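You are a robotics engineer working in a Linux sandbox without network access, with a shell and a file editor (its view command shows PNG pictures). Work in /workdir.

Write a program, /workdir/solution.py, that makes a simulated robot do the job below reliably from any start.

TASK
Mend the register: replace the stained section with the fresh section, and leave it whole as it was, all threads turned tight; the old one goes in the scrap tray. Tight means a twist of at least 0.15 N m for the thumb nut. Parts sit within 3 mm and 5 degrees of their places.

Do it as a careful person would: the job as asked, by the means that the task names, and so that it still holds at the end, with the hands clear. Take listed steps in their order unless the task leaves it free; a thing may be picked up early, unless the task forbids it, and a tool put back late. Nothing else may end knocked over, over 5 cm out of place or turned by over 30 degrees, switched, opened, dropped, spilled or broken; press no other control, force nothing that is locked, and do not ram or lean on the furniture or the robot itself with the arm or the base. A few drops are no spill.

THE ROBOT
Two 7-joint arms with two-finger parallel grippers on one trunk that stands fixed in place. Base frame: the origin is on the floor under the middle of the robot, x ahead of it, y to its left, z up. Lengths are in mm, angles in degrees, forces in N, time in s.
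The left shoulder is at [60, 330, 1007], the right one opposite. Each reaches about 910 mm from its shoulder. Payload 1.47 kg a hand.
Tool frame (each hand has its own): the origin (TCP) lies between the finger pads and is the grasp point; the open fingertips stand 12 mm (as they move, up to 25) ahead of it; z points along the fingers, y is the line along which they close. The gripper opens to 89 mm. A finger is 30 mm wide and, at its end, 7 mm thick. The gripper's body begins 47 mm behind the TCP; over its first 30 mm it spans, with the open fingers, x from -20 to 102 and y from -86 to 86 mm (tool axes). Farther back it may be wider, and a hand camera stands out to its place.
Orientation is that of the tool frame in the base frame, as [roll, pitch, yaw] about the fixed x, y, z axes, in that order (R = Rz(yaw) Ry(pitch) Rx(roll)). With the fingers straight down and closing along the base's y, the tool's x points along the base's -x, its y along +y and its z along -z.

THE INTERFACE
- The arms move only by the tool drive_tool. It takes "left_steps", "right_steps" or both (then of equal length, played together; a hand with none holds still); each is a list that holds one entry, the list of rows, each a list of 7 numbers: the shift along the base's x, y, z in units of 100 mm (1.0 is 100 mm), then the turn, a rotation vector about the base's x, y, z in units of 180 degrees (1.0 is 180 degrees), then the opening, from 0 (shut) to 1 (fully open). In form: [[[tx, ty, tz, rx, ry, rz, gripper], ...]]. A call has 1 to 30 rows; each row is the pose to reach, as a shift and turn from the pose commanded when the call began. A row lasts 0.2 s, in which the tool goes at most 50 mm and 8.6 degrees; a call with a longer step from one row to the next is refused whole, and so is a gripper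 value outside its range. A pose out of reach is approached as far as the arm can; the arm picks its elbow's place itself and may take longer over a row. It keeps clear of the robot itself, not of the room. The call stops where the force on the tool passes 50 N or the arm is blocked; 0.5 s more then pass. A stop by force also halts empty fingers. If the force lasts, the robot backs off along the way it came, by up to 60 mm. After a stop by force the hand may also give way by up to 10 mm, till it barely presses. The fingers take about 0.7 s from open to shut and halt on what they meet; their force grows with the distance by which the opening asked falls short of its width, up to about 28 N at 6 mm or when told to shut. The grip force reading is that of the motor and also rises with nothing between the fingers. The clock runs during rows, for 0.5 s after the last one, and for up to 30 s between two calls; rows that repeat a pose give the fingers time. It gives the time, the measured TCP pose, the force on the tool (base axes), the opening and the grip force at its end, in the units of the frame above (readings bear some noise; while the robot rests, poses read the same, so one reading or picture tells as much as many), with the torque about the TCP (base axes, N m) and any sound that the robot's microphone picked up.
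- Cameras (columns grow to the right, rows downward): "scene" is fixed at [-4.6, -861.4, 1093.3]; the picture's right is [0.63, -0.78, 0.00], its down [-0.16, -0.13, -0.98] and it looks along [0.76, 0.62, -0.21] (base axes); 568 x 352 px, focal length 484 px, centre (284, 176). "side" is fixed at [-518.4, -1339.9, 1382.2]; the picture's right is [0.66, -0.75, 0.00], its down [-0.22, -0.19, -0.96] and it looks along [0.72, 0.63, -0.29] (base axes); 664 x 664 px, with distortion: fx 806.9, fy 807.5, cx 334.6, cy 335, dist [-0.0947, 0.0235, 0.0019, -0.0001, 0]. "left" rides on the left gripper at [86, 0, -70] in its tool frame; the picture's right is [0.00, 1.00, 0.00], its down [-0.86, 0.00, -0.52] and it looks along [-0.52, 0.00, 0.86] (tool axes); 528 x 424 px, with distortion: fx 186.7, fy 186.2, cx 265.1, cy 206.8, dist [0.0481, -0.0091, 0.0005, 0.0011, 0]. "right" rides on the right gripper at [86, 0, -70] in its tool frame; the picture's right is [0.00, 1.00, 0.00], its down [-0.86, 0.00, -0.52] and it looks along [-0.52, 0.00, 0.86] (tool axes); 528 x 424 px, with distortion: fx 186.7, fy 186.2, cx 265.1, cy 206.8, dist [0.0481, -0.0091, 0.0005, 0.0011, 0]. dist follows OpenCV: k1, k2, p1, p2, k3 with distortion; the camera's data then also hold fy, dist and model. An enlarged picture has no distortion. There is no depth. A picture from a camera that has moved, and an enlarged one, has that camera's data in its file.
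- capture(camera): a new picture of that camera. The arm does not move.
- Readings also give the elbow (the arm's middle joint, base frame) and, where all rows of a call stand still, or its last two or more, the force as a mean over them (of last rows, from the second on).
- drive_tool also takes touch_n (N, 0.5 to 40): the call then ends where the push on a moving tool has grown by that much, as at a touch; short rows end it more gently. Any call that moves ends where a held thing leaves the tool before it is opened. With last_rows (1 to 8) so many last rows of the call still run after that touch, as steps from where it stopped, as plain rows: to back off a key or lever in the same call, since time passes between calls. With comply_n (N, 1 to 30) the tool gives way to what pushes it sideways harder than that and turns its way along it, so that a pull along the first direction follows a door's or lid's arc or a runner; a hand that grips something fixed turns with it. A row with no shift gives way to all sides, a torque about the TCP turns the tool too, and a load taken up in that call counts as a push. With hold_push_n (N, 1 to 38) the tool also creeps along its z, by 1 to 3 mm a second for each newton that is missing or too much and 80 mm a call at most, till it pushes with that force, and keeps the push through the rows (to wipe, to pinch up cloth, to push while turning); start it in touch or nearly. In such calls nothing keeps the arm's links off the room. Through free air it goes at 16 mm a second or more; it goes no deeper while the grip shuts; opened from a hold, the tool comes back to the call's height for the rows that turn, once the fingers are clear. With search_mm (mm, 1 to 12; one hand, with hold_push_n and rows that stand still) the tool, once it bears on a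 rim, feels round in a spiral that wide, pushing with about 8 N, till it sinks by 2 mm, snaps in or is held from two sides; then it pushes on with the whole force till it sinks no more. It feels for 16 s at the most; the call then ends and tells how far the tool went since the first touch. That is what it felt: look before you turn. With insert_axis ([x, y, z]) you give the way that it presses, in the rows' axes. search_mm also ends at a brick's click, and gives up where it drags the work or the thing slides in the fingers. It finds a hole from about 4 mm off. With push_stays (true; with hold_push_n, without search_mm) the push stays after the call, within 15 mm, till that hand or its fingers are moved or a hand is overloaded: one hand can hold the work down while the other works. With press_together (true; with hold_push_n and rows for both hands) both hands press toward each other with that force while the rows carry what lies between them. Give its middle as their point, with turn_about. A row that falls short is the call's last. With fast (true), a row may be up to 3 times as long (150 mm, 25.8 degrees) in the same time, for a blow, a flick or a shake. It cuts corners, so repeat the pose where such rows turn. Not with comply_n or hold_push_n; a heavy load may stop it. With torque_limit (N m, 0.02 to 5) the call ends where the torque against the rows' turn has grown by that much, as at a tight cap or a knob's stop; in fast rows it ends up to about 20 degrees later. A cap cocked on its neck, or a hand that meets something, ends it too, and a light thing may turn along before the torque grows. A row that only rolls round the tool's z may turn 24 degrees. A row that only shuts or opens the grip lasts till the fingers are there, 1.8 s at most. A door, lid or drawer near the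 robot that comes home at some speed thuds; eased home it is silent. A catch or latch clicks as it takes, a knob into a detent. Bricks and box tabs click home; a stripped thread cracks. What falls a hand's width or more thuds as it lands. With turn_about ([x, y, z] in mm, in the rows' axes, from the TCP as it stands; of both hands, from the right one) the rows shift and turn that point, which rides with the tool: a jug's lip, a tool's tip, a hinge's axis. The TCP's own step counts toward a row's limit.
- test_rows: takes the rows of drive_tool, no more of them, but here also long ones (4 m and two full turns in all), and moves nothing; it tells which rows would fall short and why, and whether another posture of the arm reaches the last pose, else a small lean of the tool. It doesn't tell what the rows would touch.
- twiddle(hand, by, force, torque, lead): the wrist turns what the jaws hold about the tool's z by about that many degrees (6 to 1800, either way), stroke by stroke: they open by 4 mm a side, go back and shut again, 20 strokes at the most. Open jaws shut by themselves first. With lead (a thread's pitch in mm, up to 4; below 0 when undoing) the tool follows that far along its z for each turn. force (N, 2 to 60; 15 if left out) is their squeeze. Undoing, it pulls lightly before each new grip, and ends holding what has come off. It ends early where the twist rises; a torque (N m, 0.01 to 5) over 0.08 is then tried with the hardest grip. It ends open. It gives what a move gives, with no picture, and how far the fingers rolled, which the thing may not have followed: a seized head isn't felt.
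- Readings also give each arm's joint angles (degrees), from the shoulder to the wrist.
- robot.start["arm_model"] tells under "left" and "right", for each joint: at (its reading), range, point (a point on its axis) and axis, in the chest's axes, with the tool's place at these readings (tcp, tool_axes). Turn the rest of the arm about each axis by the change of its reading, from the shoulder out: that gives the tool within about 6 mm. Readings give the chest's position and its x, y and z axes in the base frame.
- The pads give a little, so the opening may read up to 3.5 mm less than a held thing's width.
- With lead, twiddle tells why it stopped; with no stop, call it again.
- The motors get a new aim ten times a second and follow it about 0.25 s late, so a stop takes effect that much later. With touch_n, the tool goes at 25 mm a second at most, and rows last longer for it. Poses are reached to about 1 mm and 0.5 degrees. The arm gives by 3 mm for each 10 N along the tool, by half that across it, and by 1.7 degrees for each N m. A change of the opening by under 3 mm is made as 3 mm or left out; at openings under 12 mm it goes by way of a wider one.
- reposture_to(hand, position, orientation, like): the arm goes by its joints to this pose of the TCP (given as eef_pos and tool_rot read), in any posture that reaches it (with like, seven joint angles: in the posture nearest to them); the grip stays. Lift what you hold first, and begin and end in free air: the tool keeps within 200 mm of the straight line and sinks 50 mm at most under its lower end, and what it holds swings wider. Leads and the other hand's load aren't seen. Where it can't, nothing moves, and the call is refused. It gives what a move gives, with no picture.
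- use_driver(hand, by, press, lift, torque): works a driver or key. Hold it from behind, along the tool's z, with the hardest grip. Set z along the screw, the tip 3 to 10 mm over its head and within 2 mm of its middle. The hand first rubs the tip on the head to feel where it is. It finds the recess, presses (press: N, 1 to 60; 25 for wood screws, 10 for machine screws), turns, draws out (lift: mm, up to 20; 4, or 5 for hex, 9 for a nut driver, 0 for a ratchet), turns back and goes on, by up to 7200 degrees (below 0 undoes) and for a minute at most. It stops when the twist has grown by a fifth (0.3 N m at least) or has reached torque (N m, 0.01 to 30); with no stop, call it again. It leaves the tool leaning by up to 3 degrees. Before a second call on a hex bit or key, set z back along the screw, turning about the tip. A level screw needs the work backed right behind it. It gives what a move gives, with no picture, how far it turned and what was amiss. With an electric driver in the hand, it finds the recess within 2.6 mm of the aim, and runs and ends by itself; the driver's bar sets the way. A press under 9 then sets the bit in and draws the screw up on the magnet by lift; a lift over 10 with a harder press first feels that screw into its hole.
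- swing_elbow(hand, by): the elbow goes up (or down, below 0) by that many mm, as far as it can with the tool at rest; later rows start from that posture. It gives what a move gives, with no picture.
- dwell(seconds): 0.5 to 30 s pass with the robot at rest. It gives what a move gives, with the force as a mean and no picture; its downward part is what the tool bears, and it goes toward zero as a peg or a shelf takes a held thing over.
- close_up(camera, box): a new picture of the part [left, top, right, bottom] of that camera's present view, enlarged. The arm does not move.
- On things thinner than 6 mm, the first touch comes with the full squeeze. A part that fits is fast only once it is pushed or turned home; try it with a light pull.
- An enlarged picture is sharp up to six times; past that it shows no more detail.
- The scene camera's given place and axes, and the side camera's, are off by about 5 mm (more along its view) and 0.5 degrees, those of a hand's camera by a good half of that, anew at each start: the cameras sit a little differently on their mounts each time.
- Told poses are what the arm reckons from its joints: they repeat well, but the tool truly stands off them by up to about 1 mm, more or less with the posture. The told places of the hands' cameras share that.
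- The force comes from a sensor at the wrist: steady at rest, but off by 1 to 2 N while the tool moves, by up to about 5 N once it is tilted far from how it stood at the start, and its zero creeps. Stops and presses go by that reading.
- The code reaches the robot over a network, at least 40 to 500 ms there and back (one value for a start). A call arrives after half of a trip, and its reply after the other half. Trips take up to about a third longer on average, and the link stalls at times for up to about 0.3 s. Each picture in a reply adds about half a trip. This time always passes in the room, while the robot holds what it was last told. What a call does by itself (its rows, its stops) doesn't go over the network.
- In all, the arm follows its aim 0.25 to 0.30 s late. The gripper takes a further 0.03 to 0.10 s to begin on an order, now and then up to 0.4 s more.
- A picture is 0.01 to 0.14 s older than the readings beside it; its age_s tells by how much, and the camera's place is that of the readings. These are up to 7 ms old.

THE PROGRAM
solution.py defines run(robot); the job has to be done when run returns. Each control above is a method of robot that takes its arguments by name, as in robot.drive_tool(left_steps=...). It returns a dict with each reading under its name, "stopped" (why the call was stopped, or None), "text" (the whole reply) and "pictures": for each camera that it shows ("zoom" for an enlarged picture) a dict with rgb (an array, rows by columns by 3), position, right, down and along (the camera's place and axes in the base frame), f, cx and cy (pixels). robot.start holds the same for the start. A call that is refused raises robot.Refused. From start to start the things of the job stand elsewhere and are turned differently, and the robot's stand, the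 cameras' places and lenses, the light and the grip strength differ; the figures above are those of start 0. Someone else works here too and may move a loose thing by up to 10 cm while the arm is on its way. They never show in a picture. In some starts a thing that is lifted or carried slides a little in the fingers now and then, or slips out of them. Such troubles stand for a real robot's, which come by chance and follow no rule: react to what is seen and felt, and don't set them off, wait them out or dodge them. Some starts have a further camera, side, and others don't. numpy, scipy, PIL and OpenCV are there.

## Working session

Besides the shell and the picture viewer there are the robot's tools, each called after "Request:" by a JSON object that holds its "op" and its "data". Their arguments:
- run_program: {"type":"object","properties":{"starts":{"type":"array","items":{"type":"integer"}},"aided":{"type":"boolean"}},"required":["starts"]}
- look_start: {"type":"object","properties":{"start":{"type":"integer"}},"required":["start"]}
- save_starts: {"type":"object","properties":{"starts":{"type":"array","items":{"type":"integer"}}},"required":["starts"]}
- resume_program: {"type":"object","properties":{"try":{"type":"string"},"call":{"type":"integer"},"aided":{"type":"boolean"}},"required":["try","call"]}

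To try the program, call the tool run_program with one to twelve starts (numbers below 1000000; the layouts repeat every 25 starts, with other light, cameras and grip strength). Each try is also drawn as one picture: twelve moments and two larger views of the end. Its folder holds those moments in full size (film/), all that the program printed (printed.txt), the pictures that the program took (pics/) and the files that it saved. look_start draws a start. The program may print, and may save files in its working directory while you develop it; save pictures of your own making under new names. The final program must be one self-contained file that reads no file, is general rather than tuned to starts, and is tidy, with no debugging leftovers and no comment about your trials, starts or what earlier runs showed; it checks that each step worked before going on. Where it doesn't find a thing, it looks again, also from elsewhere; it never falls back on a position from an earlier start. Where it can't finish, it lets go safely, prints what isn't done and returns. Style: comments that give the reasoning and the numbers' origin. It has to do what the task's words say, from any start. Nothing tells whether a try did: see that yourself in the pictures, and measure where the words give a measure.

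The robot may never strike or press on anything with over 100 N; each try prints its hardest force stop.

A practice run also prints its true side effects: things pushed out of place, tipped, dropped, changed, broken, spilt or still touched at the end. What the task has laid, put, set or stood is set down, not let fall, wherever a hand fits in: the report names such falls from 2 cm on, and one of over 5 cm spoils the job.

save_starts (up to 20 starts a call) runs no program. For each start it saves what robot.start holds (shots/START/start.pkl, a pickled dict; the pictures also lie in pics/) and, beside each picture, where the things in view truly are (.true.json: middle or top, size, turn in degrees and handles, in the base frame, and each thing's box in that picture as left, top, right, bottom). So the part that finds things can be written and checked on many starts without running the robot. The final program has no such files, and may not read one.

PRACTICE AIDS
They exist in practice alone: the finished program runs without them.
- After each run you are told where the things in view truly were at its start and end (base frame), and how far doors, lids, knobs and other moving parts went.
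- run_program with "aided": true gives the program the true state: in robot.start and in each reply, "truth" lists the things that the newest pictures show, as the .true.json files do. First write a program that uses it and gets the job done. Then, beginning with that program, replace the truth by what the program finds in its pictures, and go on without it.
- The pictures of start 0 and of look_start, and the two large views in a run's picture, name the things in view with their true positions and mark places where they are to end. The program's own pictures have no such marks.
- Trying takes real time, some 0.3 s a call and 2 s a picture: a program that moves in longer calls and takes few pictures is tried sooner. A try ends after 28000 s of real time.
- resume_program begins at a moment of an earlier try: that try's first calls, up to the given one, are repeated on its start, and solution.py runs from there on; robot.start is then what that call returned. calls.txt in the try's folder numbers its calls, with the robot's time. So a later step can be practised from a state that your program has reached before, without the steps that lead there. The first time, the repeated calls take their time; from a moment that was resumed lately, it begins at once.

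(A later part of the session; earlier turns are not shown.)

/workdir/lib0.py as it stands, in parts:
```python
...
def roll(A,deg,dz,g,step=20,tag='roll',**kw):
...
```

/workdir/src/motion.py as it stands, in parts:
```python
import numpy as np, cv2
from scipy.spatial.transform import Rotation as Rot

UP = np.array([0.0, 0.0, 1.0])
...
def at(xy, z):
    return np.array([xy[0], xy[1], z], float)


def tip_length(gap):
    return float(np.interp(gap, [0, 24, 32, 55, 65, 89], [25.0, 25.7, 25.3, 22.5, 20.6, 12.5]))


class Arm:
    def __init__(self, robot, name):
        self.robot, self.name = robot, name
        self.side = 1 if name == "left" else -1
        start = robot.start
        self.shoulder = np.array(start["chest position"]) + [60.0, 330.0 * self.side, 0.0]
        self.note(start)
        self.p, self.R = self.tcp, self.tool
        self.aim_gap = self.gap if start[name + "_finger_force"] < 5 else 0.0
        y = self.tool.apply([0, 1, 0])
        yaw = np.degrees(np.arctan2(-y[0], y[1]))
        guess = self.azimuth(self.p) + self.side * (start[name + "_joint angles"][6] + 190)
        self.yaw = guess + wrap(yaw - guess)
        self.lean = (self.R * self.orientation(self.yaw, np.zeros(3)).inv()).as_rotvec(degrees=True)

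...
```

View /workdir/view/m.png

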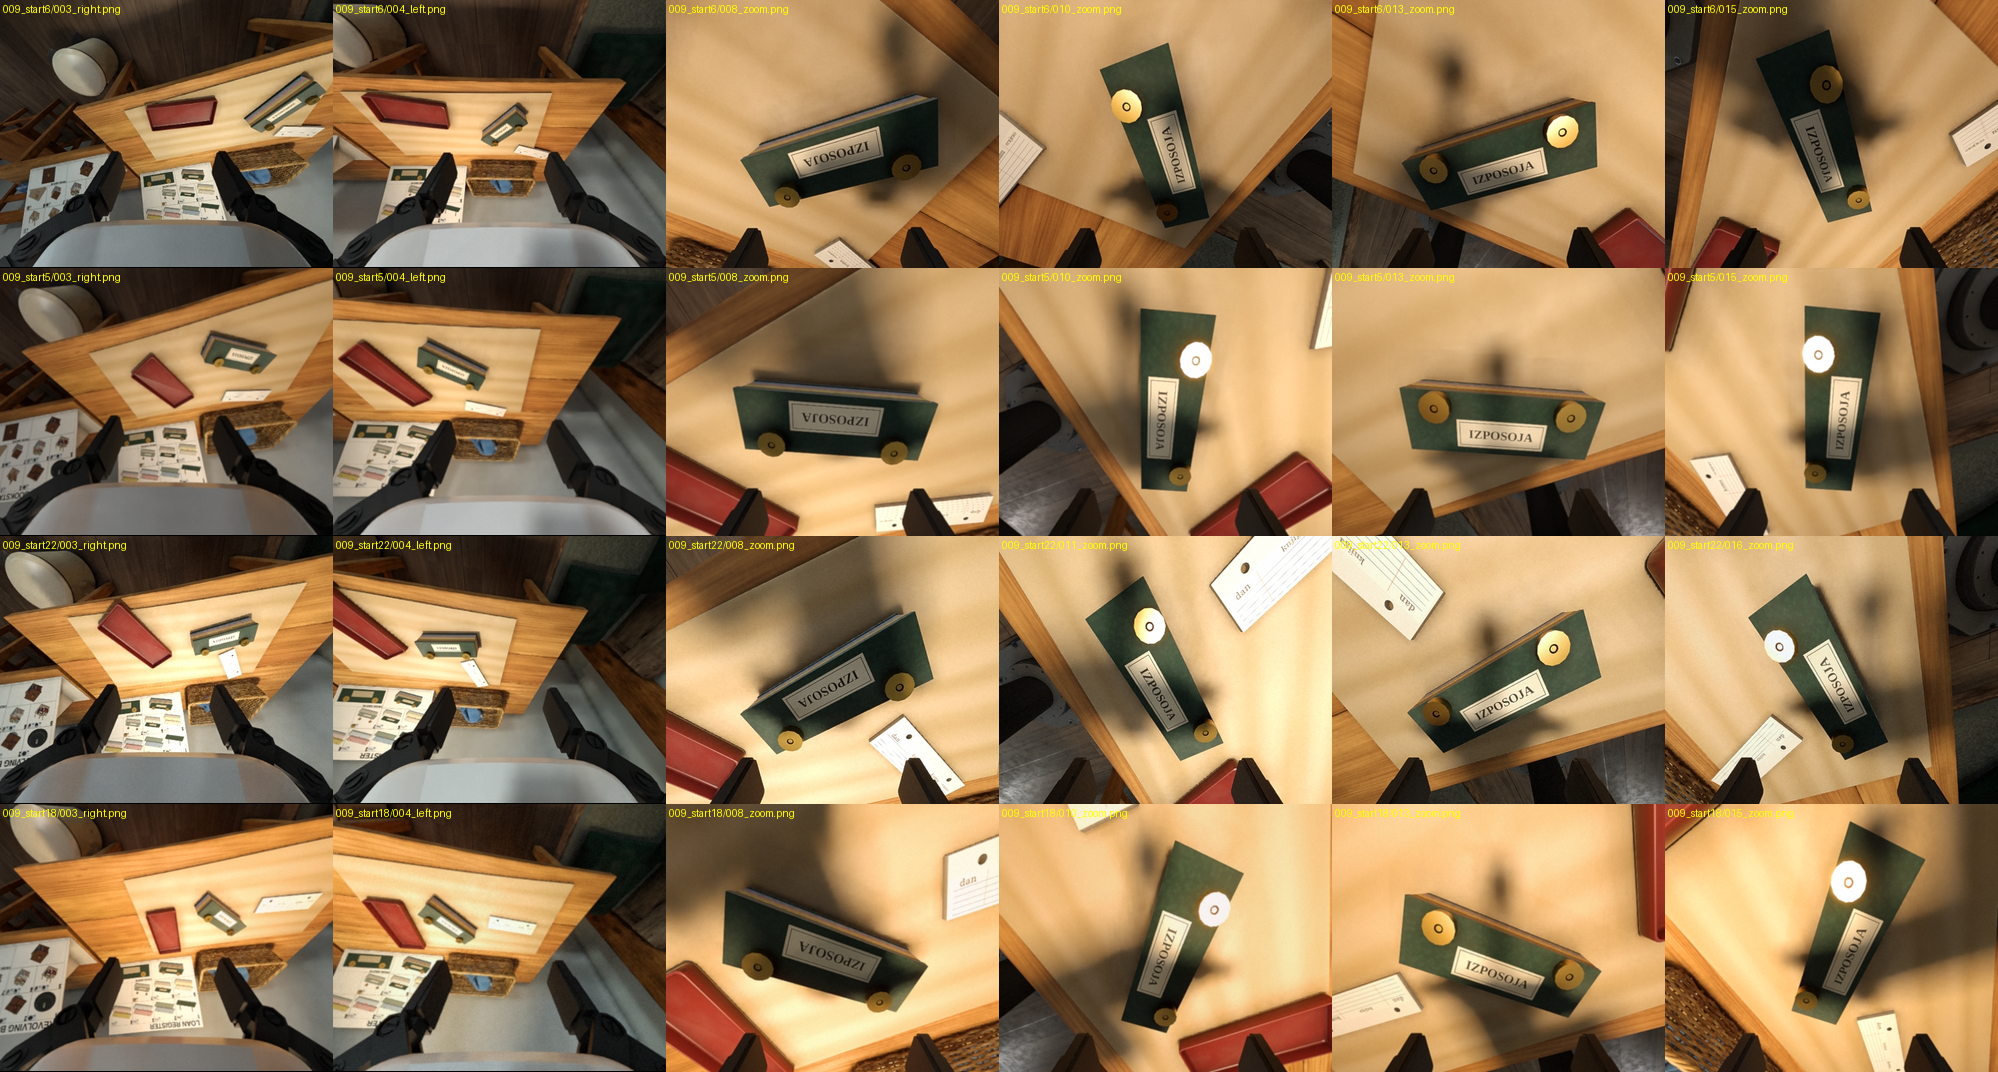

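```bash
cd /workdir; cat > src/vision.py <<'EOF'
# --------------------------------------------------------------------------- seeing

class Pose:
    """Middle of a thing's top face and its turn; x runs along it, y toward its holes."""

    def __init__(self, p, yaw=0.0, R=None):
        self.p = np.array(p, float)
        self.R = Rot.from_euler("z", yaw, degrees=True) if R is None else R

    @property
    def yaw(self):
        x = self.R.apply([1, 0, 0])
        return np.degrees(np.arctan2(x[1], x[0]))

    @property
    def tilt(self):
        return np.degrees(np.arccos(np.clip(self.R.apply(UP)[2], -1, 1)))

    def __call__(self, points):
        return self.p + np.asarray(points, float) @ self.R.as_matrix().T

    def __mul__(self, other):
        return Pose(self(other.p), R=self.R * other.R)

    def inv(self):
        return Pose(-self.R.inv().apply(self.p), R=self.R.inv())

    def nudged(self, d):
        """Shifted by d[:3] mm and turned by d[3:] degrees, in its own axes."""
        return self * Pose(d[:3], R=Rot.from_rotvec(d[3:], degrees=True))

    def level(self, z):
        return Pose(at(self.p, z), self.yaw)


def box_corners(xs, ys, zs):
    return np.array([[x, y, z] for x in xs for y in ys for z in zs], float)


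class View:
    """A hand camera's picture, with the parts hidden by the hand and its load masked."""

    def __init__(self, picture, mount, tool, gap, load=None):
        axes = np.column_stack([picture["right"], picture["down"], picture["along"]])
        self.told = Pose(picture["position"], R=Rot.from_matrix(axes))
        self.camera = self.told.nudged(mount)
        self.focal = np.array([picture["f"], picture.get("fy", picture["f"])])
        self.centre = np.array([picture["cx"], picture["cy"]]) - 0.5
        self.dist = picture.get("dist", np.zeros(5))
        # In logarithms a shadow adds the same to all channels, so colour ratios survive it.
        self.image = cv2.GaussianBlur(picture["rgb"].astype(np.float32), (0, 0), 0.7)
        self.free = np.ones(self.image.shape[:2], np.float32)
        tip = tip_length(gap)
        for s in (-1, 1):
            self.hide(tool(box_corners((-17, 17), (s * (gap / 2 - 2), s * (gap / 2 + 11)), (tip - 45, tip + 2))))
            self.hide(tool(box_corners((-20, 20), (s * (gap / 2 - 2), s * (gap / 2 + 40)), (-55, tip - 40))))
        self.hide(tool(box_corners((-20, 22), (-86, 86), (-65, -45))))
        if load is not None:
            self.hide(load)

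    def hide(self, corners):
        pixels = np.clip(self.project(corners), -3000, 3000)
        cv2.fillConvexPoly(self.free, cv2.convexHull(pixels.astype(np.int32)), 0.0)

    def project(self, points, camera=None):
        q = (camera or self.camera).inv()(points)
        xy = q[..., :2] / np.maximum(q[..., 2:], 1.0)
        x, y = np.moveaxis(xy, -1, 0)
        k1, k2, p1, p2, k3 = self.dist
        r2 = np.minimum(x * x + y * y, 4.0)     # the lens model folds back outside the picture
        k = 1 + r2 * (k1 + r2 * (k2 + r2 * k3))
        bent = np.stack([x * k + 2 * p1 * x * y + p2 * (r2 + 2 * x * x),
                         y * k + p1 * (r2 + 2 * y * y) + 2 * p2 * x * y], -1)
        return self.centre + self.focal * bent

    def sample(self, pixels):
        """Colours at these pixels, and whether each is in free view."""
        grid = pixels.reshape(pixels.shape[0], -1, 2).astype(np.float32)
        colour = cv2.remap(self.image, grid, None, cv2.INTER_LINEAR, borderMode=cv2.BORDER_REPLICATE)
        free = cv2.remap(self.free, grid, None, cv2.INTER_LINEAR) > 0.99
        return colour.reshape(*pixels.shape[:-1], 3), free.reshape(pixels.shape[:-1])


def log_colour(rgb):
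    """A shadow adds about the same to each channel's logarithm; the offset tames the grain."""
    return np.log(rgb + 12.0)


class Outline:
    """A closed, level contour in short pieces, with a wall of some depth below it.

    cue weighs the log colour so that it rises toward the inside; None takes any change."""

    def __init__(self, corners, cue, z=0.0, depth=0.0, piece=14.0):
        self.corners, self.depth = np.array(corners, float), depth
        self.cue = np.zeros(3) if cue is None else np.array(cue, float)
        mids, halves = [], []
        for a, b in zip(self.corners, np.roll(self.corners, -1, 0)):
            n = max(1, round(np.linalg.norm(b - a) / piece))
            mids += [at(a + (b - a) * (k + 0.5) / n, z) for k in range(n)]
            halves += [at((b - a) * 0.4 / n, 0.0)] * n
        self.mids, self.halves = np.array(mids), np.array(halves)

    def pieces(self, eye):
        """Middles, half lengths, cues and weights of the edges that show from this eye."""
        cues, weights = np.tile(self.cue, (len(self.mids), 1)), np.ones(len(self.mids))
        facing = (np.sum(np.cross(self.halves, UP) * (eye - self.mids), 1) > 0) & (self.depth > 0)
        # Where the wall shows, its foot is the border and its top a crease of unknown contrast.
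        border = self.mids - np.outer(facing, UP) * self.depth
        return (np.vstack([border, self.mids[facing]]), np.vstack([self.halves, self.halves[facing]]),
                np.vstack([cues, 0 * cues[facing]]), np.r_[weights, 0.3 * weights[facing]])


def rectangle(length, width, x=0.0, y=0.0):
    return np.array([[1, 1], [-1, 1], [-1, -1], [1, -1]]) * [length / 2, width / 2] + [x, y]


def circle(radius, x=0.0, y=0.0, n=12):
    a = np.arange(n) * 2 * np.pi / n
    return np.c_[np.cos(a), np.sin(a)] * radius / np.cos(np.pi / n) + [x, y]


POSTS = np.array([[-55.0, 15.5, 0.0], [55.0, 15.5, 0.0]])
DARK, WHITE, YELLOW, RED, PALE = (-1, 0.4, 0), (-1.2, 0, 2), (-4, 4, 0), (1, -2, 0.5), (-1, 0, 1.5)
LABEL = Outline(rectangle(72, 27, 0, -7.5), (0.5, 0.5, 0), z=0.2, piece=9)
SHAPES = {
    "cover": [LABEL, Outline(rectangle(170, 56), DARK, depth=8)],
    "fresh": [Outline(rectangle(168, 55, 0, 0.5), WHITE, depth=9)]
    + [Outline(circle(3.5, x, y, 8), (0, 0, -1)) for x, y, _ in POSTS],
    "yellow": [Outline(rectangle(168, 55, 0, 0.5), YELLOW, depth=9)],
    "tray": [Outline(rectangle(220, 100), RED, depth=25)],
    "board": [Outline(rectangle(620, 330), PALE, piece=40)],
    "nut": [Outline(circle(11.8), None, depth=11), Outline(circle(3.3, n=8), None)],
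}


class Edges:
    """Edge strength across each piece of a shape, as one view shows it near a pose."""

    def __init__(self, view, shape, pose, reach):
        eye = pose.inv()(view.camera.p)
        mids, halves, cues, weights = (np.concatenate(part) for part in zip(*(o.pieces(eye) for o in shape)))
        self.total = weights.sum()
        a, b = view.project(pose(mids - halves)), view.project(pose(mids + halves))
        along = (b - a) / np.maximum(np.linalg.norm(b - a, axis=1, keepdims=True), 1e-6)
        normal = np.c_[along[:, 1], -along[:, 0]]
        scale = view.focal[0] / np.maximum(view.camera.inv()(pose(mids))[:, 2], 30.0)   # px per mm
        half = int(2 * min(reach * np.median(scale), 60)) + 8
        self.offsets = np.arange(-half, half + 1) * 0.5
        line = a[:, None] + (b - a)[:, None] * np.linspace(0, 1, 7)[:, None]
        colour, free = view.sample(line[:, :, None] + normal[:, None, None] * self.offsets[:, None])
        colour, free = colour.mean(1), free.all(1)
        # Slopes are taken before the logarithm, which would pull an edge toward its dark side.
        slope = ndimage.gaussian_filter1d(colour, 1.2, axis=1, order=1) * 6
        slope /= ndimage.uniform_filter1d(ndimage.maximum_filter1d(colour, 17, axis=1), 5, axis=1) + 12
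        strength = np.where(cues.any(1)[:, None], np.einsum("nkc,nc->nk", slope, cues), np.linalg.norm(slope, axis=2))
        strength = np.maximum(strength, 0) * free
        keep = free[:, half - 3:half + 4].all(1)
        self.view, self.mids, self.normal, self.scale = view, mids[keep], normal[keep], scale[keep]
        self.weights, self.strength = weights[keep], strength[keep]
        self.base = view.project(pose(self.mids))

    def shift(self, pose, camera=None):
        """How far each piece moves across itself, in pixels, for another pose or camera."""
        return np.sum((self.view.project(pose(self.mids), camera) - self.base) * self.normal, 1)

    def support(self, shifts):
        """Total edge strength under many trial shifts (trials by pieces)."""
        soft = ndimage.gaussian_filter1d(self.strength / (self.strength + 0.2), 1.5, axis=1)
        index = np.clip(np.round(2 * (shifts - self.offsets[0])).astype(int), 0, len(self.offsets) - 1)
        return soft[np.arange(len(soft)), index] @ self.weights

    def peaks(self, spread):
        """Offset and strength of the best edge within about spread mm of each piece."""
        s = self.strength
        top = (s[:, 1:-1] >= s[:, :-2]) & (s[:, 1:-1] > s[:, 2:])
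        near = np.exp(-0.5 * (self.offsets[1:-1] / (spread * self.scale[:, None] + 0.7)) ** 2)
        k, rows = np.argmax(top * near * s[:, 1:-1], 1) + 1, np.arange(len(s))
        before, peak, after = s[rows, k - 1], s[rows, k], s[rows, k + 1]
        fine = np.clip(0.5 * (after - before) / np.maximum(2 * peak - before - after, 1e-6), -0.5, 0.5)
        return self.offsets[k] + 0.5 * fine, peak * top[rows, k - 1]


FLAT = np.array([30, 30, 0.01, 0.01, 0.01, 20.0])      # how far each freedom of a pose may give
LOOSE = np.array([30, 30, 10, 5, 5, 20.0])


def fit(views, name, pose, reach, give=FLAT, mount=None):
    """Fit a shape's edges to the views, from up to reach mm off.

    Gives the pose and the share of its edges found there. With mount, the camera's
    seat on the hand is fitted too, in place."""
    shape, unit = SHAPES[name], np.eye(6) * 0.01
    if reach > 2:
        steps = np.linspace(-reach, reach, 17)
        turns = np.linspace(-1, 1, 11) * min(5.0, 0.6 * reach, give[5])
        trials = np.array([[x, y, 0, 0, 0, a] for x in steps for y in steps for a in turns])
        support = -1e-3 * np.linalg.norm(trials, axis=1)
        for view in views:
            e = Edges(view, shape, pose, 1.5 * reach)
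            if len(e.mids):
                support = support + e.support(trials @ np.array([e.shift(pose.nudged(d)) / 0.01 for d in unit]))
        pose = pose.nudged(trials[np.argmax(support)])
    offset = np.zeros(6)
    for spread in (2.0, 1.2, 0.7, 0.4):
        rows, misses, found, seen, whole = [], [], 0.0, 0.0, 0.0
        for view in views:
            e = Edges(view, shape, pose, 2.5 * spread)
            whole = max(whole, e.total)
            if not len(e.mids):
                continue
            miss, strength = e.peaks(spread)
            slopes = [e.shift(pose.nudged(d)) for d in unit]
            if mount is not None:
                slopes += [e.shift(pose, view.told.nudged(mount + d)) for d in unit]
            w = np.sqrt(e.weights * strength / (strength + 0.1)) / (1 + (miss / (spread * e.scale + 0.5)) ** 2) / 0.5
            rows.append(np.array(slopes).T / 0.01 * w[:, None])
            misses.append(miss * w)
            found += e.weights @ ((strength > 0.07) & (np.abs(miss) < 0.6 * e.scale + 0.7))
            seen += e.weights.sum()
        if not rows:
            return pose, 0.0
        stiffness = 1 / (give if mount is None else np.r_[give, MOUNT_ERROR])
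        prior = offset if mount is None else np.r_[offset, mount]
        d = np.linalg.lstsq(np.vstack(rows + [np.diag(stiffness)]), np.concatenate(misses + [-prior * stiffness]), rcond=None)[0]
        pose, offset = pose.nudged(d[:6]), offset + d[:6]
        if mount is not None:
            mount += d[6:]
            for view in views:
                view.camera = view.told.nudged(mount)
    return pose, found / max(seen, 0.55 * whole)


MOUNT_ERROR = np.array([3, 3, 3, 0.3, 0.3, 0.3])


def candidates(view, name, centre, radius, count=3):
    """Likely poses of a shape in the level plane through centre, the best first."""
    outline = SHAPES[name][-1 if name == "cover" else 0]
    cell = {"nut": 1.0, "board": 4.0}.get(name, 2.5)
    size = np.ptp(outline.corners, axis=0)
    n = int((radius + size.max() / 2 + 10) / cell)
    steps = np.arange(-n, n + 1) * cell
    x, y = np.meshgrid(steps, steps)
    colour, free = view.sample(view.project(np.stack([x, y, 0 * x], -1) + centre))
    colour = cv2.GaussianBlur(log_colour(colour), (0, 0), 1.0 if name == "nut" else 1.6)
    gy, gx = np.gradient(colour, axis=(0, 1))
    best, best_yaw = np.full(x.shape, -1.0), np.zeros(x.shape)
    if name == "nut":
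        # Brass is now darker, now brighter than its ground: count radial edges of either sign.
        field = np.sum((gx + 1j * gy) ** 2, 2)
        field *= free / (np.abs(field) + 0.03 ** 2)
        z = (x + 1j * y)[n - 15:n + 16, n - 15:n + 16]
        ring = (np.abs(np.abs(z) - 11.8) < 1.0) + 1.5 * (np.abs(np.abs(z) - 3.3) < 1.0)
        kernel = ring * np.exp(2j * np.angle(z)) / ring.sum()
        best = sum(cv2.filter2D(part(field).astype(np.float32), -1, part(kernel)) for part in (np.real, np.imag))
    else:
        # The inward flux of the unit gradient through a rectangle is a box sum of its divergence.
        gx, gy = gx @ outline.cue, gy @ outline.cue
        norm = free / (np.hypot(gx, gy) + 0.04)
        sink = -(np.gradient(gx * norm, axis=1) + np.gradient(gy * norm, axis=0)).astype(np.float32)
        box = tuple(int(s / cell / 2) * 2 + 1 for s in size)
        for yaw in (np.arange(60, 120, 1.0) if name == "board" else np.arange(0, 180, 4.0)):
            turn = cv2.getRotationMatrix2D((n, n), yaw, 1.0)
            flux = cv2.boxFilter(cv2.warpAffine(sink, turn, sink.shape), -1, box, normalize=False)
            flux = cv2.warpAffine(flux, turn, sink.shape, flags=cv2.INTER_LINEAR | cv2.WARP_INVERSE_MAP) / (2 * sum(box))
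            best_yaw[flux > best] = yaw
            best = np.maximum(best, flux)
    best[np.hypot(x, y) > radius] = -1
    poses = []
    for _ in range(count):
        k = np.unravel_index(np.argmax(best), best.shape)
        if best[k] > 0.12:
            poses.append(Pose(centre + np.array([x[k], y[k], 0]), best_yaw[k]))
            poses[-1].score = best[k]
        best[np.hypot(x - x[k], y - y[k]) < size.min() / 2] = -1
    return poses
EOF
sed -i 's/^from scipy.spatial.transform/from scipy import ndimage\nfrom scipy.spatial.transform/' src/motion.py
cat > tv.py <<'EOF'
import json,glob,time
from PIL import Image
exec(open('src/motion.py').read()); exec(open('src/vision.py').read())
np.set_printoptions(precision=2,suppress=True,linewidth=160)
CAM=Pose([86,0,-70],R=Rot.from_matrix(np.array([[0,1,0],[-0.8557,0,-0.5175],[-0.5175,0,0.8557]]).T))
def load(f,mount=np.zeros(6),gap=89):
    p=json.load(open(f.replace('.png','.json'))); p['rgb']=np.array(Image.open(f).convert('RGB'))
    told=Pose(p['position'],R=Rot.from_matrix(np.column_stack([p['right'],p['down'],p['along']])))
    v=View(p,mount,told*CAM.inv(),gap); v.rgb=p['rgb']; v.tool=told*CAM.inv(); return v
def draw(v,items,k=2):
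    im=cv2.resize((v.rgb*(0.6+0.4*v.free[...,None])+np.array([0,0,60])*(1-v.free[...,None])).clip(0,255).astype(np.uint8),None,fx=k,fy=k,interpolation=cv2.INTER_CUBIC)
    for name,pose in items:
        for o in SHAPES[name]:
            m,h,c,w=o.pieces(pose.inv()(v.camera.p))
            for a,b in zip(v.project(pose(m-h*.6)),v.project(pose(m+h*.6))):
                if max(abs(a).max(),abs(b).max())<3000: cv2.line(im,tuple((((a+.5)*k-.5)*16).astype(int).tolist()),tuple((((b+.5)*k-.5)*16).astype(int).tolist()),(255,0,255),1,cv2.LINE_AA,4)
    return im
def sheet(ims,cols,f='view/m.png'):
    h=max(i.shape[0] for i in ims); w=max(i.shape[1] for i in ims)
    W=np.zeros((h*((len(ims)+cols-1)//cols),w*cols,3),np.uint8)
    for k,i in enumerate(ims): W[k//cols*h:k//cols*h+i.shape[0],k%cols*w:k%cols*w+i.shape[1]]=i
    Image.fromarray(W).save(f)
EOF
cat > t1.py <<'EOF'
from tv import *
ims=[]
for s,z0 in ((6,751),(5,747),(22,741),(18,740)):
    fs=sorted(glob.glob(f'runs/009_start{s}/pics/*.png'))[4:]
    print('==',s)
    for f in fs[:2]:
        v=load(f); items=[]
        for name,h in (('board',0),('cover',52),('tray',25),('fresh',9)):
            t=time.time()
            cs=candidates(v,name,np.array([720,-60,z0+h]),250 if name=='board' else 450)
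            r=[(fit([v],name,c.nudged([0,0,0,0,0,a]),10),c.score) for c in cs for a in (0,180)]
            (p,q),sc=max(r,key=lambda x:x[0][1]); items.append((name,p))
            print(name,p.p,round(p.yaw,1),np.array([x[0][1] for x in r]),np.array([c.score for c in cs]),round(time.time()-t,1))
            if name=='cover': cov=p
    vs=[load(f) for f in fs[2:6]]
    for v in vs:
        p,q=fit([v],'cover',cov,10,np.array([30,30,10,.01,.01,20])); print('   single',p.p,round(p.yaw,2),q)
    m=np.zeros(6)
    p,q=fit(vs,'cover',cov,8,mount=m); print('  BA',p.p,p.yaw,q,m)
    p,q=fit(vs,'cover',p,2,mount=m); print('  BA',p.p,p.yaw,q,m)
    v=vs[1]; x,y=np.meshgrid(np.arange(-95,95,.2),np.arange(35,-35,-.2))
    c,_=v.sample(v.project(p(np.stack([x,y,0*x],-1)))); 
    for v in vs:
        c,_=v.sample(v.project(p(np.stack([x,y,0*x],-1)))); r=c[...,0]
        gx=np.gradient(r[190:240].mean(0)); gy=np.gradient(r[:,330:620].mean(1))
        print('   label',x[0,250+np.argmax(gx[250:310])].round(1),x[0,640+np.argmin(gx[640:700])].round(1),y[110+np.argmax(gy[110:160]),0].round(1),y[265+np.argmin(gy[265:300]),0].round(1))
    ims+=[draw(v,[('cover',p)],1) for v in vs]
sheet(ims[:8],4)
EOF
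python3 t1.py
```

```text
== 6
board [782.06 -31.96 751.  ] 93.8 [0.75 0.75 0.53 0.53 0.39 0.39] [0.6  0.32 0.31] 0.1
cover [722.62 121.25 803.  ] -40.4 [0.57 0.75 0.56 0.54 0.43 0.38] [0.61 0.6  0.42] 0.2
tray [ 688.89 -170.44  776.  ] 84.9 [0.65 0.65 0.53 0.53 0.55 0.55] [0.79 0.43 0.39] 0.2
fresh [891.89 274.17 760.  ] -106.1 [0.45 0.77 0.37 0.41 0.45 0.51] [0.82 0.64 0.59] 0.2
board [785.97 -34.68 751.  ] 94.0 [0.86 0.86 0.53 0.53 0.48 0.48] [0.67 0.36 0.3 ] 0.1
cover [725.42 127.4  803.  ] -40.3 [0.65 0.82 0.53 0.63 0.34 0.23] [0.63 0.5  0.39] 0.2
tray [ 694.01 -169.51  776.  ] 85.3 [0.74 0.74 0.54 0.54 0.39 0.39] [0.75 0.41 0.4 ] 0.2
fresh [903.65 285.45 760.  ] 77.9 [0.52 0.47 0.39 0.46 0.36 0.48] [0.62 0.57 0.52] 0.2
   single [725.89 127.76 801.39] -40.22 0.9131944444444444
   single [722.96 127.07 801.34] -40.17 0.9629629629629629
   single [723.25 123.81 801.06] -40.12 0.9548611111111112
   single [726.26 125.03 801.42] -40.32 0.9814814814814815
  BA [724.6  126.02 803.  ] -40.12930946590666 0.9224910394265232 [-0.95 -1.37 -2.39 -0.19  0.05 -0.09]
  BA [724.57 125.99 803.  ] -40.09797235397241 0.9256272401433692 [-1.07 -1.63 -2.42 -0.26  0.08 -0.1 ]
   label -40.2 40.4 5.6 -20.8
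   label -40.6 40.2 5.4 -21.0
   label -40.2 40.6 5.4 -21.2
   label -40.2 40.6 5.4 -21.2
== 5
board [ 700.72 -250.18  747.  ] 92.5 [0.37 0.37 0.39 0.39 0.51 0.51] [0.68 0.34 0.33] 0.1
cover [622.35 -17.15 799.  ] -115.1 [0.56 0.79 0.54 0.62 0.29 0.27] [0.5  0.41 0.39] 0.2
tray [ 693.22 -227.82  772.  ] 29.3 [0.48 0.48 0.21 0.21 0.14 0.14] [0.79 0.41 0.39] 0.2
fresh [822.51  65.42 756.  ] -103.5 [0.33 0.55 0.43 0.45 0.39 0.3 ] [0.81 0.59 0.56] 0.2
board [697.59 -97.46 747.  ] 92.5 [0.55 0.55 0.39 0.39 0.28 0.28] [0.62 0.37 0.34] 0.1
cover [628.78 -17.63 799.  ] -115.3 [0.64 0.83 0.12 0.27 0.22 0.33] [0.66 0.5  0.47] 0.2
tray [ 700.36 -230.68  772.  ] 29.7 [0.69 0.69 0.48 0.48 0.17 0.17] [0.69 0.35 0.33] 0.2
fresh [835.17  64.27 756.  ] -103.5 [0.4  0.64 0.35 0.32 0.24 0.28] [0.79 0.57 0.55] 0.2
   single [626.33 -15.15 794.6 ] -115.42 0.8385416666666667
   single [632.81 -11.06 795.2 ] -115.44 0.7592592592592593
   single [630.91 -19.77 795.  ] -115.28 0.873263888888889
   single [624.42 -24.17 795.05] -115.12 0.7777777777777778
  BA [629.42 -16.25 799.  ] -115.37956645013904 0.5336021505376345 [-0.97  2.01 -1.16 -0.18 -0.02  0.01]
  BA [628.62 -17.48 799.  ] -115.36262004444627 0.9422043010752689 [-0.95  2.82 -2.13 -0.63 -0.08 -0.01]
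   label -40.0 40.8 5.6 -21.0
   label -40.4 41.0 5.6 -21.2
   label -40.8 40.4 5.6 -21.2
   label -40.6 40.6 5.6 -21.2
== 22
board [ 714.15 -173.65  741.  ] 84.9 [0.73 0.73 0.38 0.38 0.33 0.33] [0.68 0.34 0.26] 0.1
cover [662.91 -51.17 793.  ] -85.7 [0.68 0.86 0.51 0.69 0.5  0.65] [0.6  0.37 0.36] 0.2
tray [ 629.98 -291.72  766.  ] 26.7 [0.49 0.49 0.35 0.35 0.19 0.19] [0.8  0.49 0.44] 0.2
fresh [824.91  16.18 750.  ] 19.9 [0.92 0.6  0.41 0.41 0.41 0.43] [0.8  0.61 0.58] 0.2
board [ 718.53 -167.39  741.  ] 85.2 [0.94 0.94 0.42 0.42 0.24 0.24] [0.57 0.36 0.22] 0.1
cover [668.06 -44.02 793.  ] -85.4 [0.65 0.84 0.28 0.3  0.18 0.29] [0.58 0.52 0.46] 0.2
tray [476.06 103.28 766.  ] 87.0 [0.6  0.6  0.71 0.71 0.53 0.53] [0.43 0.35 0.34] 0.2
fresh [830.26  20.75 750.  ] 20.0 [0.7  0.51 0.39 0.43 0.25 0.28] [0.79 0.53 0.51] 0.2
   single [664.16 -41.78 788.66] -85.73 0.704861111111111
   single [667.02 -41.94 789.54] -85.88 0.9652777777777778
   single [671.75 -46.93 792.23] -85.74 0.7569444444444444
   single [668.17 -51.72 790.67] -85.99 0.6996527777777778
  BA [667.55 -43.89 793.  ] -85.9600847084153 0.6310763888888888 [ 1.98  1.74 -1.76 -0.3  -0.23 -0.17]
  BA [667.38 -44.83 793.  ] -85.89135077746049 0.9131944444444444 [ 1.03  4.2  -2.22  0.05  0.21  0.13]
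   label -40.0 40.6 5.2 -21.2
   label -40.2 40.6 5.4 -21.0
   label -40.6 40.0 5.2 -21.2
   label -40.6 40.2 5.6 -20.8
== 18
board [718.13  -3.76 740.  ] 87.9 [0.92 0.92 0.52 0.52 0.71 0.71] [0.64 0.41 0.34] 0.1
cover [706.85 -42.81 792.  ] -136.6 [0.44 0.84 0.36 0.65 0.34 0.36] [0.48 0.43 0.35] 0.2
tray [ 759.29 -235.34  765.  ] -2.0 [0.94 0.94 0.71 0.72 0.48 0.48] [0.77 0.49 0.42] 0.2
fresh [723.42 166.5  749.  ] 82.5 [0.68 0.38 0.45 0.45 0.43 0.37] [0.79 0.6  0.58] 0.2
board [716.95  -2.47 740.  ] 88.0 [0.52 0.52 0.36 0.36 0.38 0.38] [0.66 0.37 0.36] 0.1
cover [707.83 -50.16 792.  ] -136.2 [0.33 0.31 0.34 0.47 0.53 0.73] [0.55 0.55 0.54] 0.2
tray [ 761.32 -244.36  765.  ] 178.1 [0.66 0.66 0.46 0.46 0.29 0.29] [0.72 0.46 0.37] 0.2
fresh [724.06 161.65 749.  ] 82.3 [0.77 0.43 0.24 0.28 0.38 0.35] [0.77 0.57 0.54] 0.2
   single [706.93 -44.03 793.45] -136.79 0.9253472222222222
   single [709.57 -45.59 793.13] -136.83 0.9629629629629629
   single [707.62 -47.4  793.28] -136.7 0.9288194444444445
   single [705.2  -46.82 792.98] -136.59 1.0
  BA [707.37 -45.97 792.  ] -136.90943147342907 0.9547491039426523 [-0.24 -0.54  1.8  -0.28 -0.41  0.02]
  BA [707.37 -45.98 792.  ] -136.9026946056548 0.9489247311827957 [-0.36 -0.43  1.82 -0.25 -0.38  0.01]
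   label -40.6 40.2 5.6 -21.0
   label -40.2 40.8 5.8 -20.8
   label -40.4 40.6 5.4 -21.4
   label -40.6 40.4 5.6 -21.0
```

```bash
cd /workdir; sed -i 's/rectangle(72, 27, 0, -7.5)/rectangle(80.7, 26.5, 0, -7.8)/' src/vision.py; cat > t2.py <<'EOF'
from tv import *
d='runs/007_start1/pics/'
def rect(v,p,cx,cy,z,h=16,s=.1):
    x,y=np.meshgrid(cx+np.arange(-h,h,s),cy+np.arange(h,-h,-s))
    c,_=v.sample(v.project(p(np.stack([x,y,0*x+z],-1)))); c=(255*(c/c.max())**.7).astype(np.uint8).copy()
    n=int(h/s)
    for r in (2,3,4): 
        for a in range(0,360,45): cv2.circle(c,(int(n+r/s*np.cos(np.radians(a))),int(n+r/s*np.sin(np.radians(a)))),1,(0,255,255),-1)
    for yy in (27,28,29): cv2.line(c,(0,int(n-(yy-cy)/s)),(20,int(n-(yy-cy)/s)),(0,255,255))
    return c
ims=[]
vs=[load(d+f,gap=56) for f in ('158_left.png','159_zoom.png','160_zoom.png')]
p,q=fit(vs[:1],'cover',Pose([622,4,838.5],-38),6,LOOSE); print(p.p,p.yaw,p.tilt,q)
p,q=fit(vs[:1],'cover',p,2,LOOSE); print(p.p,p.yaw,p.tilt,q)
p,q=fit(vs[1:],'cover',p,2,LOOSE); print(p.p,p.yaw,p.tilt,q)
ims+=[rect(vs[1],p,-55,15.5,0),rect(vs[2],p,55,15.5,0)]
vs=[load(d+f,gap=56) for f in ('154_left.png','155_zoom.png','156_zoom.png')]
p,q=fit(vs[:1],'cover',Pose([622,4,808.5],-38),6,LOOSE); print(p.p,p.yaw,p.tilt,q)
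p,q=fit(vs[1:],'cover',p,2,LOOSE); print(p.p,p.yaw,p.tilt,q)
ims+=[rect(vs[1],p,-55,15.5,10.5),rect(vs[2],p,55,15.5,10.5)]
p=p.nudged([0,0,-8,0,0,0])
vs=[load(d+f,gap=56) for f in ('178_left.png','179_zoom.png','180_zoom.png')]
ims+=[rect(vs[1],p,-55,15.5,0),rect(vs[2],p,55,15.5,0),rect(vs[1],p,-55,15.5,18.5),rect(vs[2],p,55,15.5,18.5)]
x,y=np.meshgrid(np.arange(-95,95,.2),np.arange(35,-35,-.2))
for v in vs[:1]+[load(d+'173_left.png',gap=68)]:
    c,_=v.sample(v.project(p(np.stack([x,y,0*x],-1)))); f=log_colour(c)@np.array([-1,0,1.])
    gx=np.gradient(f[240:290].mean(0)); gy=np.gradient(f[:,700:860].mean(1))
    print('sheet',x[0,np.argmax(gx[55:100])+55],x[0,850+np.argmin(gx[850:])],y[np.argmax(gy[60:160])+60,0],y[265+np.argmin(gy[265:]),0])
v=load(d+'200_left.png',gap=55)
held=Pose([664.3,58.8,854.3],-37.7); v.hide(held(box_corners((-87,87),(-31,31),(0,-10))))
py,q=fit([v],'yellow',p.nudged([0,0,-9,0,0,0]),4); print('yellow',p.p,py.p,py.yaw,q)
it=[('yellow',py)]
for v2,N in ((v,[691,-110,768]),(load(d+'154_left.png',gap=56),[700,60,768]),(load(d+'168_left.png',gap=68),[700,60,768]),(load(d+'173_left.png',gap=68),[700,60,768]),(load(sorted(glob.glob(d+'*left.png'))[0],gap=40),[700,60,768])):
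    cs=candidates(v2,'nut',np.array(N),120); print([(fit([v2],'nut',c,3)[0].p,round(fit([v2],'nut',c,3)[1],2),round(c.score,2)) for c in cs])
ims+=[draw(v,it)[100:420,600:920],draw(v,it)[350:670,520:840]]
sheet(ims,5)
EOF
python3 t2.py | sed 's/np.float64//g; s/np.float32//g; s/array//g'
```

```text
[617.42   4.12 840.83] -37.88787631097307 0.7665780249473543 0.8767772511848344
[620.7    1.59 841.96] -37.880038794555404 0.08827094954970013 1.0
[620.62   1.72 842.13] -38.07473113534458 0.4790024191908679 0.7946598855689766
[617.34   4.16 810.67] -37.88583424070632 0.6785647743381873 0.8767772511848344
[618.44   3.08 811.86] -38.147214567638315 1.7070613540642738 0.7310870947234585
sheet -78.19999999999976 85.00000000000256 9.199999999999633 -26.400000000000873
sheet -83.79999999999984 84.80000000000257 7.7999999999996135 -28.000000000000895
yellow [618.66   3.17 803.86] [620.19   0.51 794.87] -37.15209992752324 0.7855731225296444
[(([ 688.9 , -115.06,  768.  ]), (1.0), (0.7)), (([646.12, -14.79, 768.  ]), (0.28), (0.21)), (([654.64, -27.82, 768.  ]), (0.36), (0.2))]
[(([698.45,  60.3 , 768.  ]), (1.0), (0.95)), (([680.75, -45.99, 768.  ]), (0.7), (0.47)), (([661.63,   3.73, 768.  ]), (0.5), (0.37))]
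[(([700.36,  55.15, 768.  ]), (0.86), (0.91)), (([645.46, 137.12, 768.  ]), (0.65), (0.56)), (([696.44, 172.11, 768.  ]), (0.67), (0.48))]
[(([697.3,  58. , 768. ]), (0.99), (0.88)), (([644.55, 138.6 , 768.  ]), (0.51), (0.51)), (([672.46, 160.28, 768.  ]), (0.46), (0.39))]
[(([697.73,  57.31, 768.  ]), (0.91), (0.95)), (([795.63,  80.07, 768.  ]), (0.51), (0.58)), (([635.26,  48.72, 768.  ]), (0.44), (0.27))]
```

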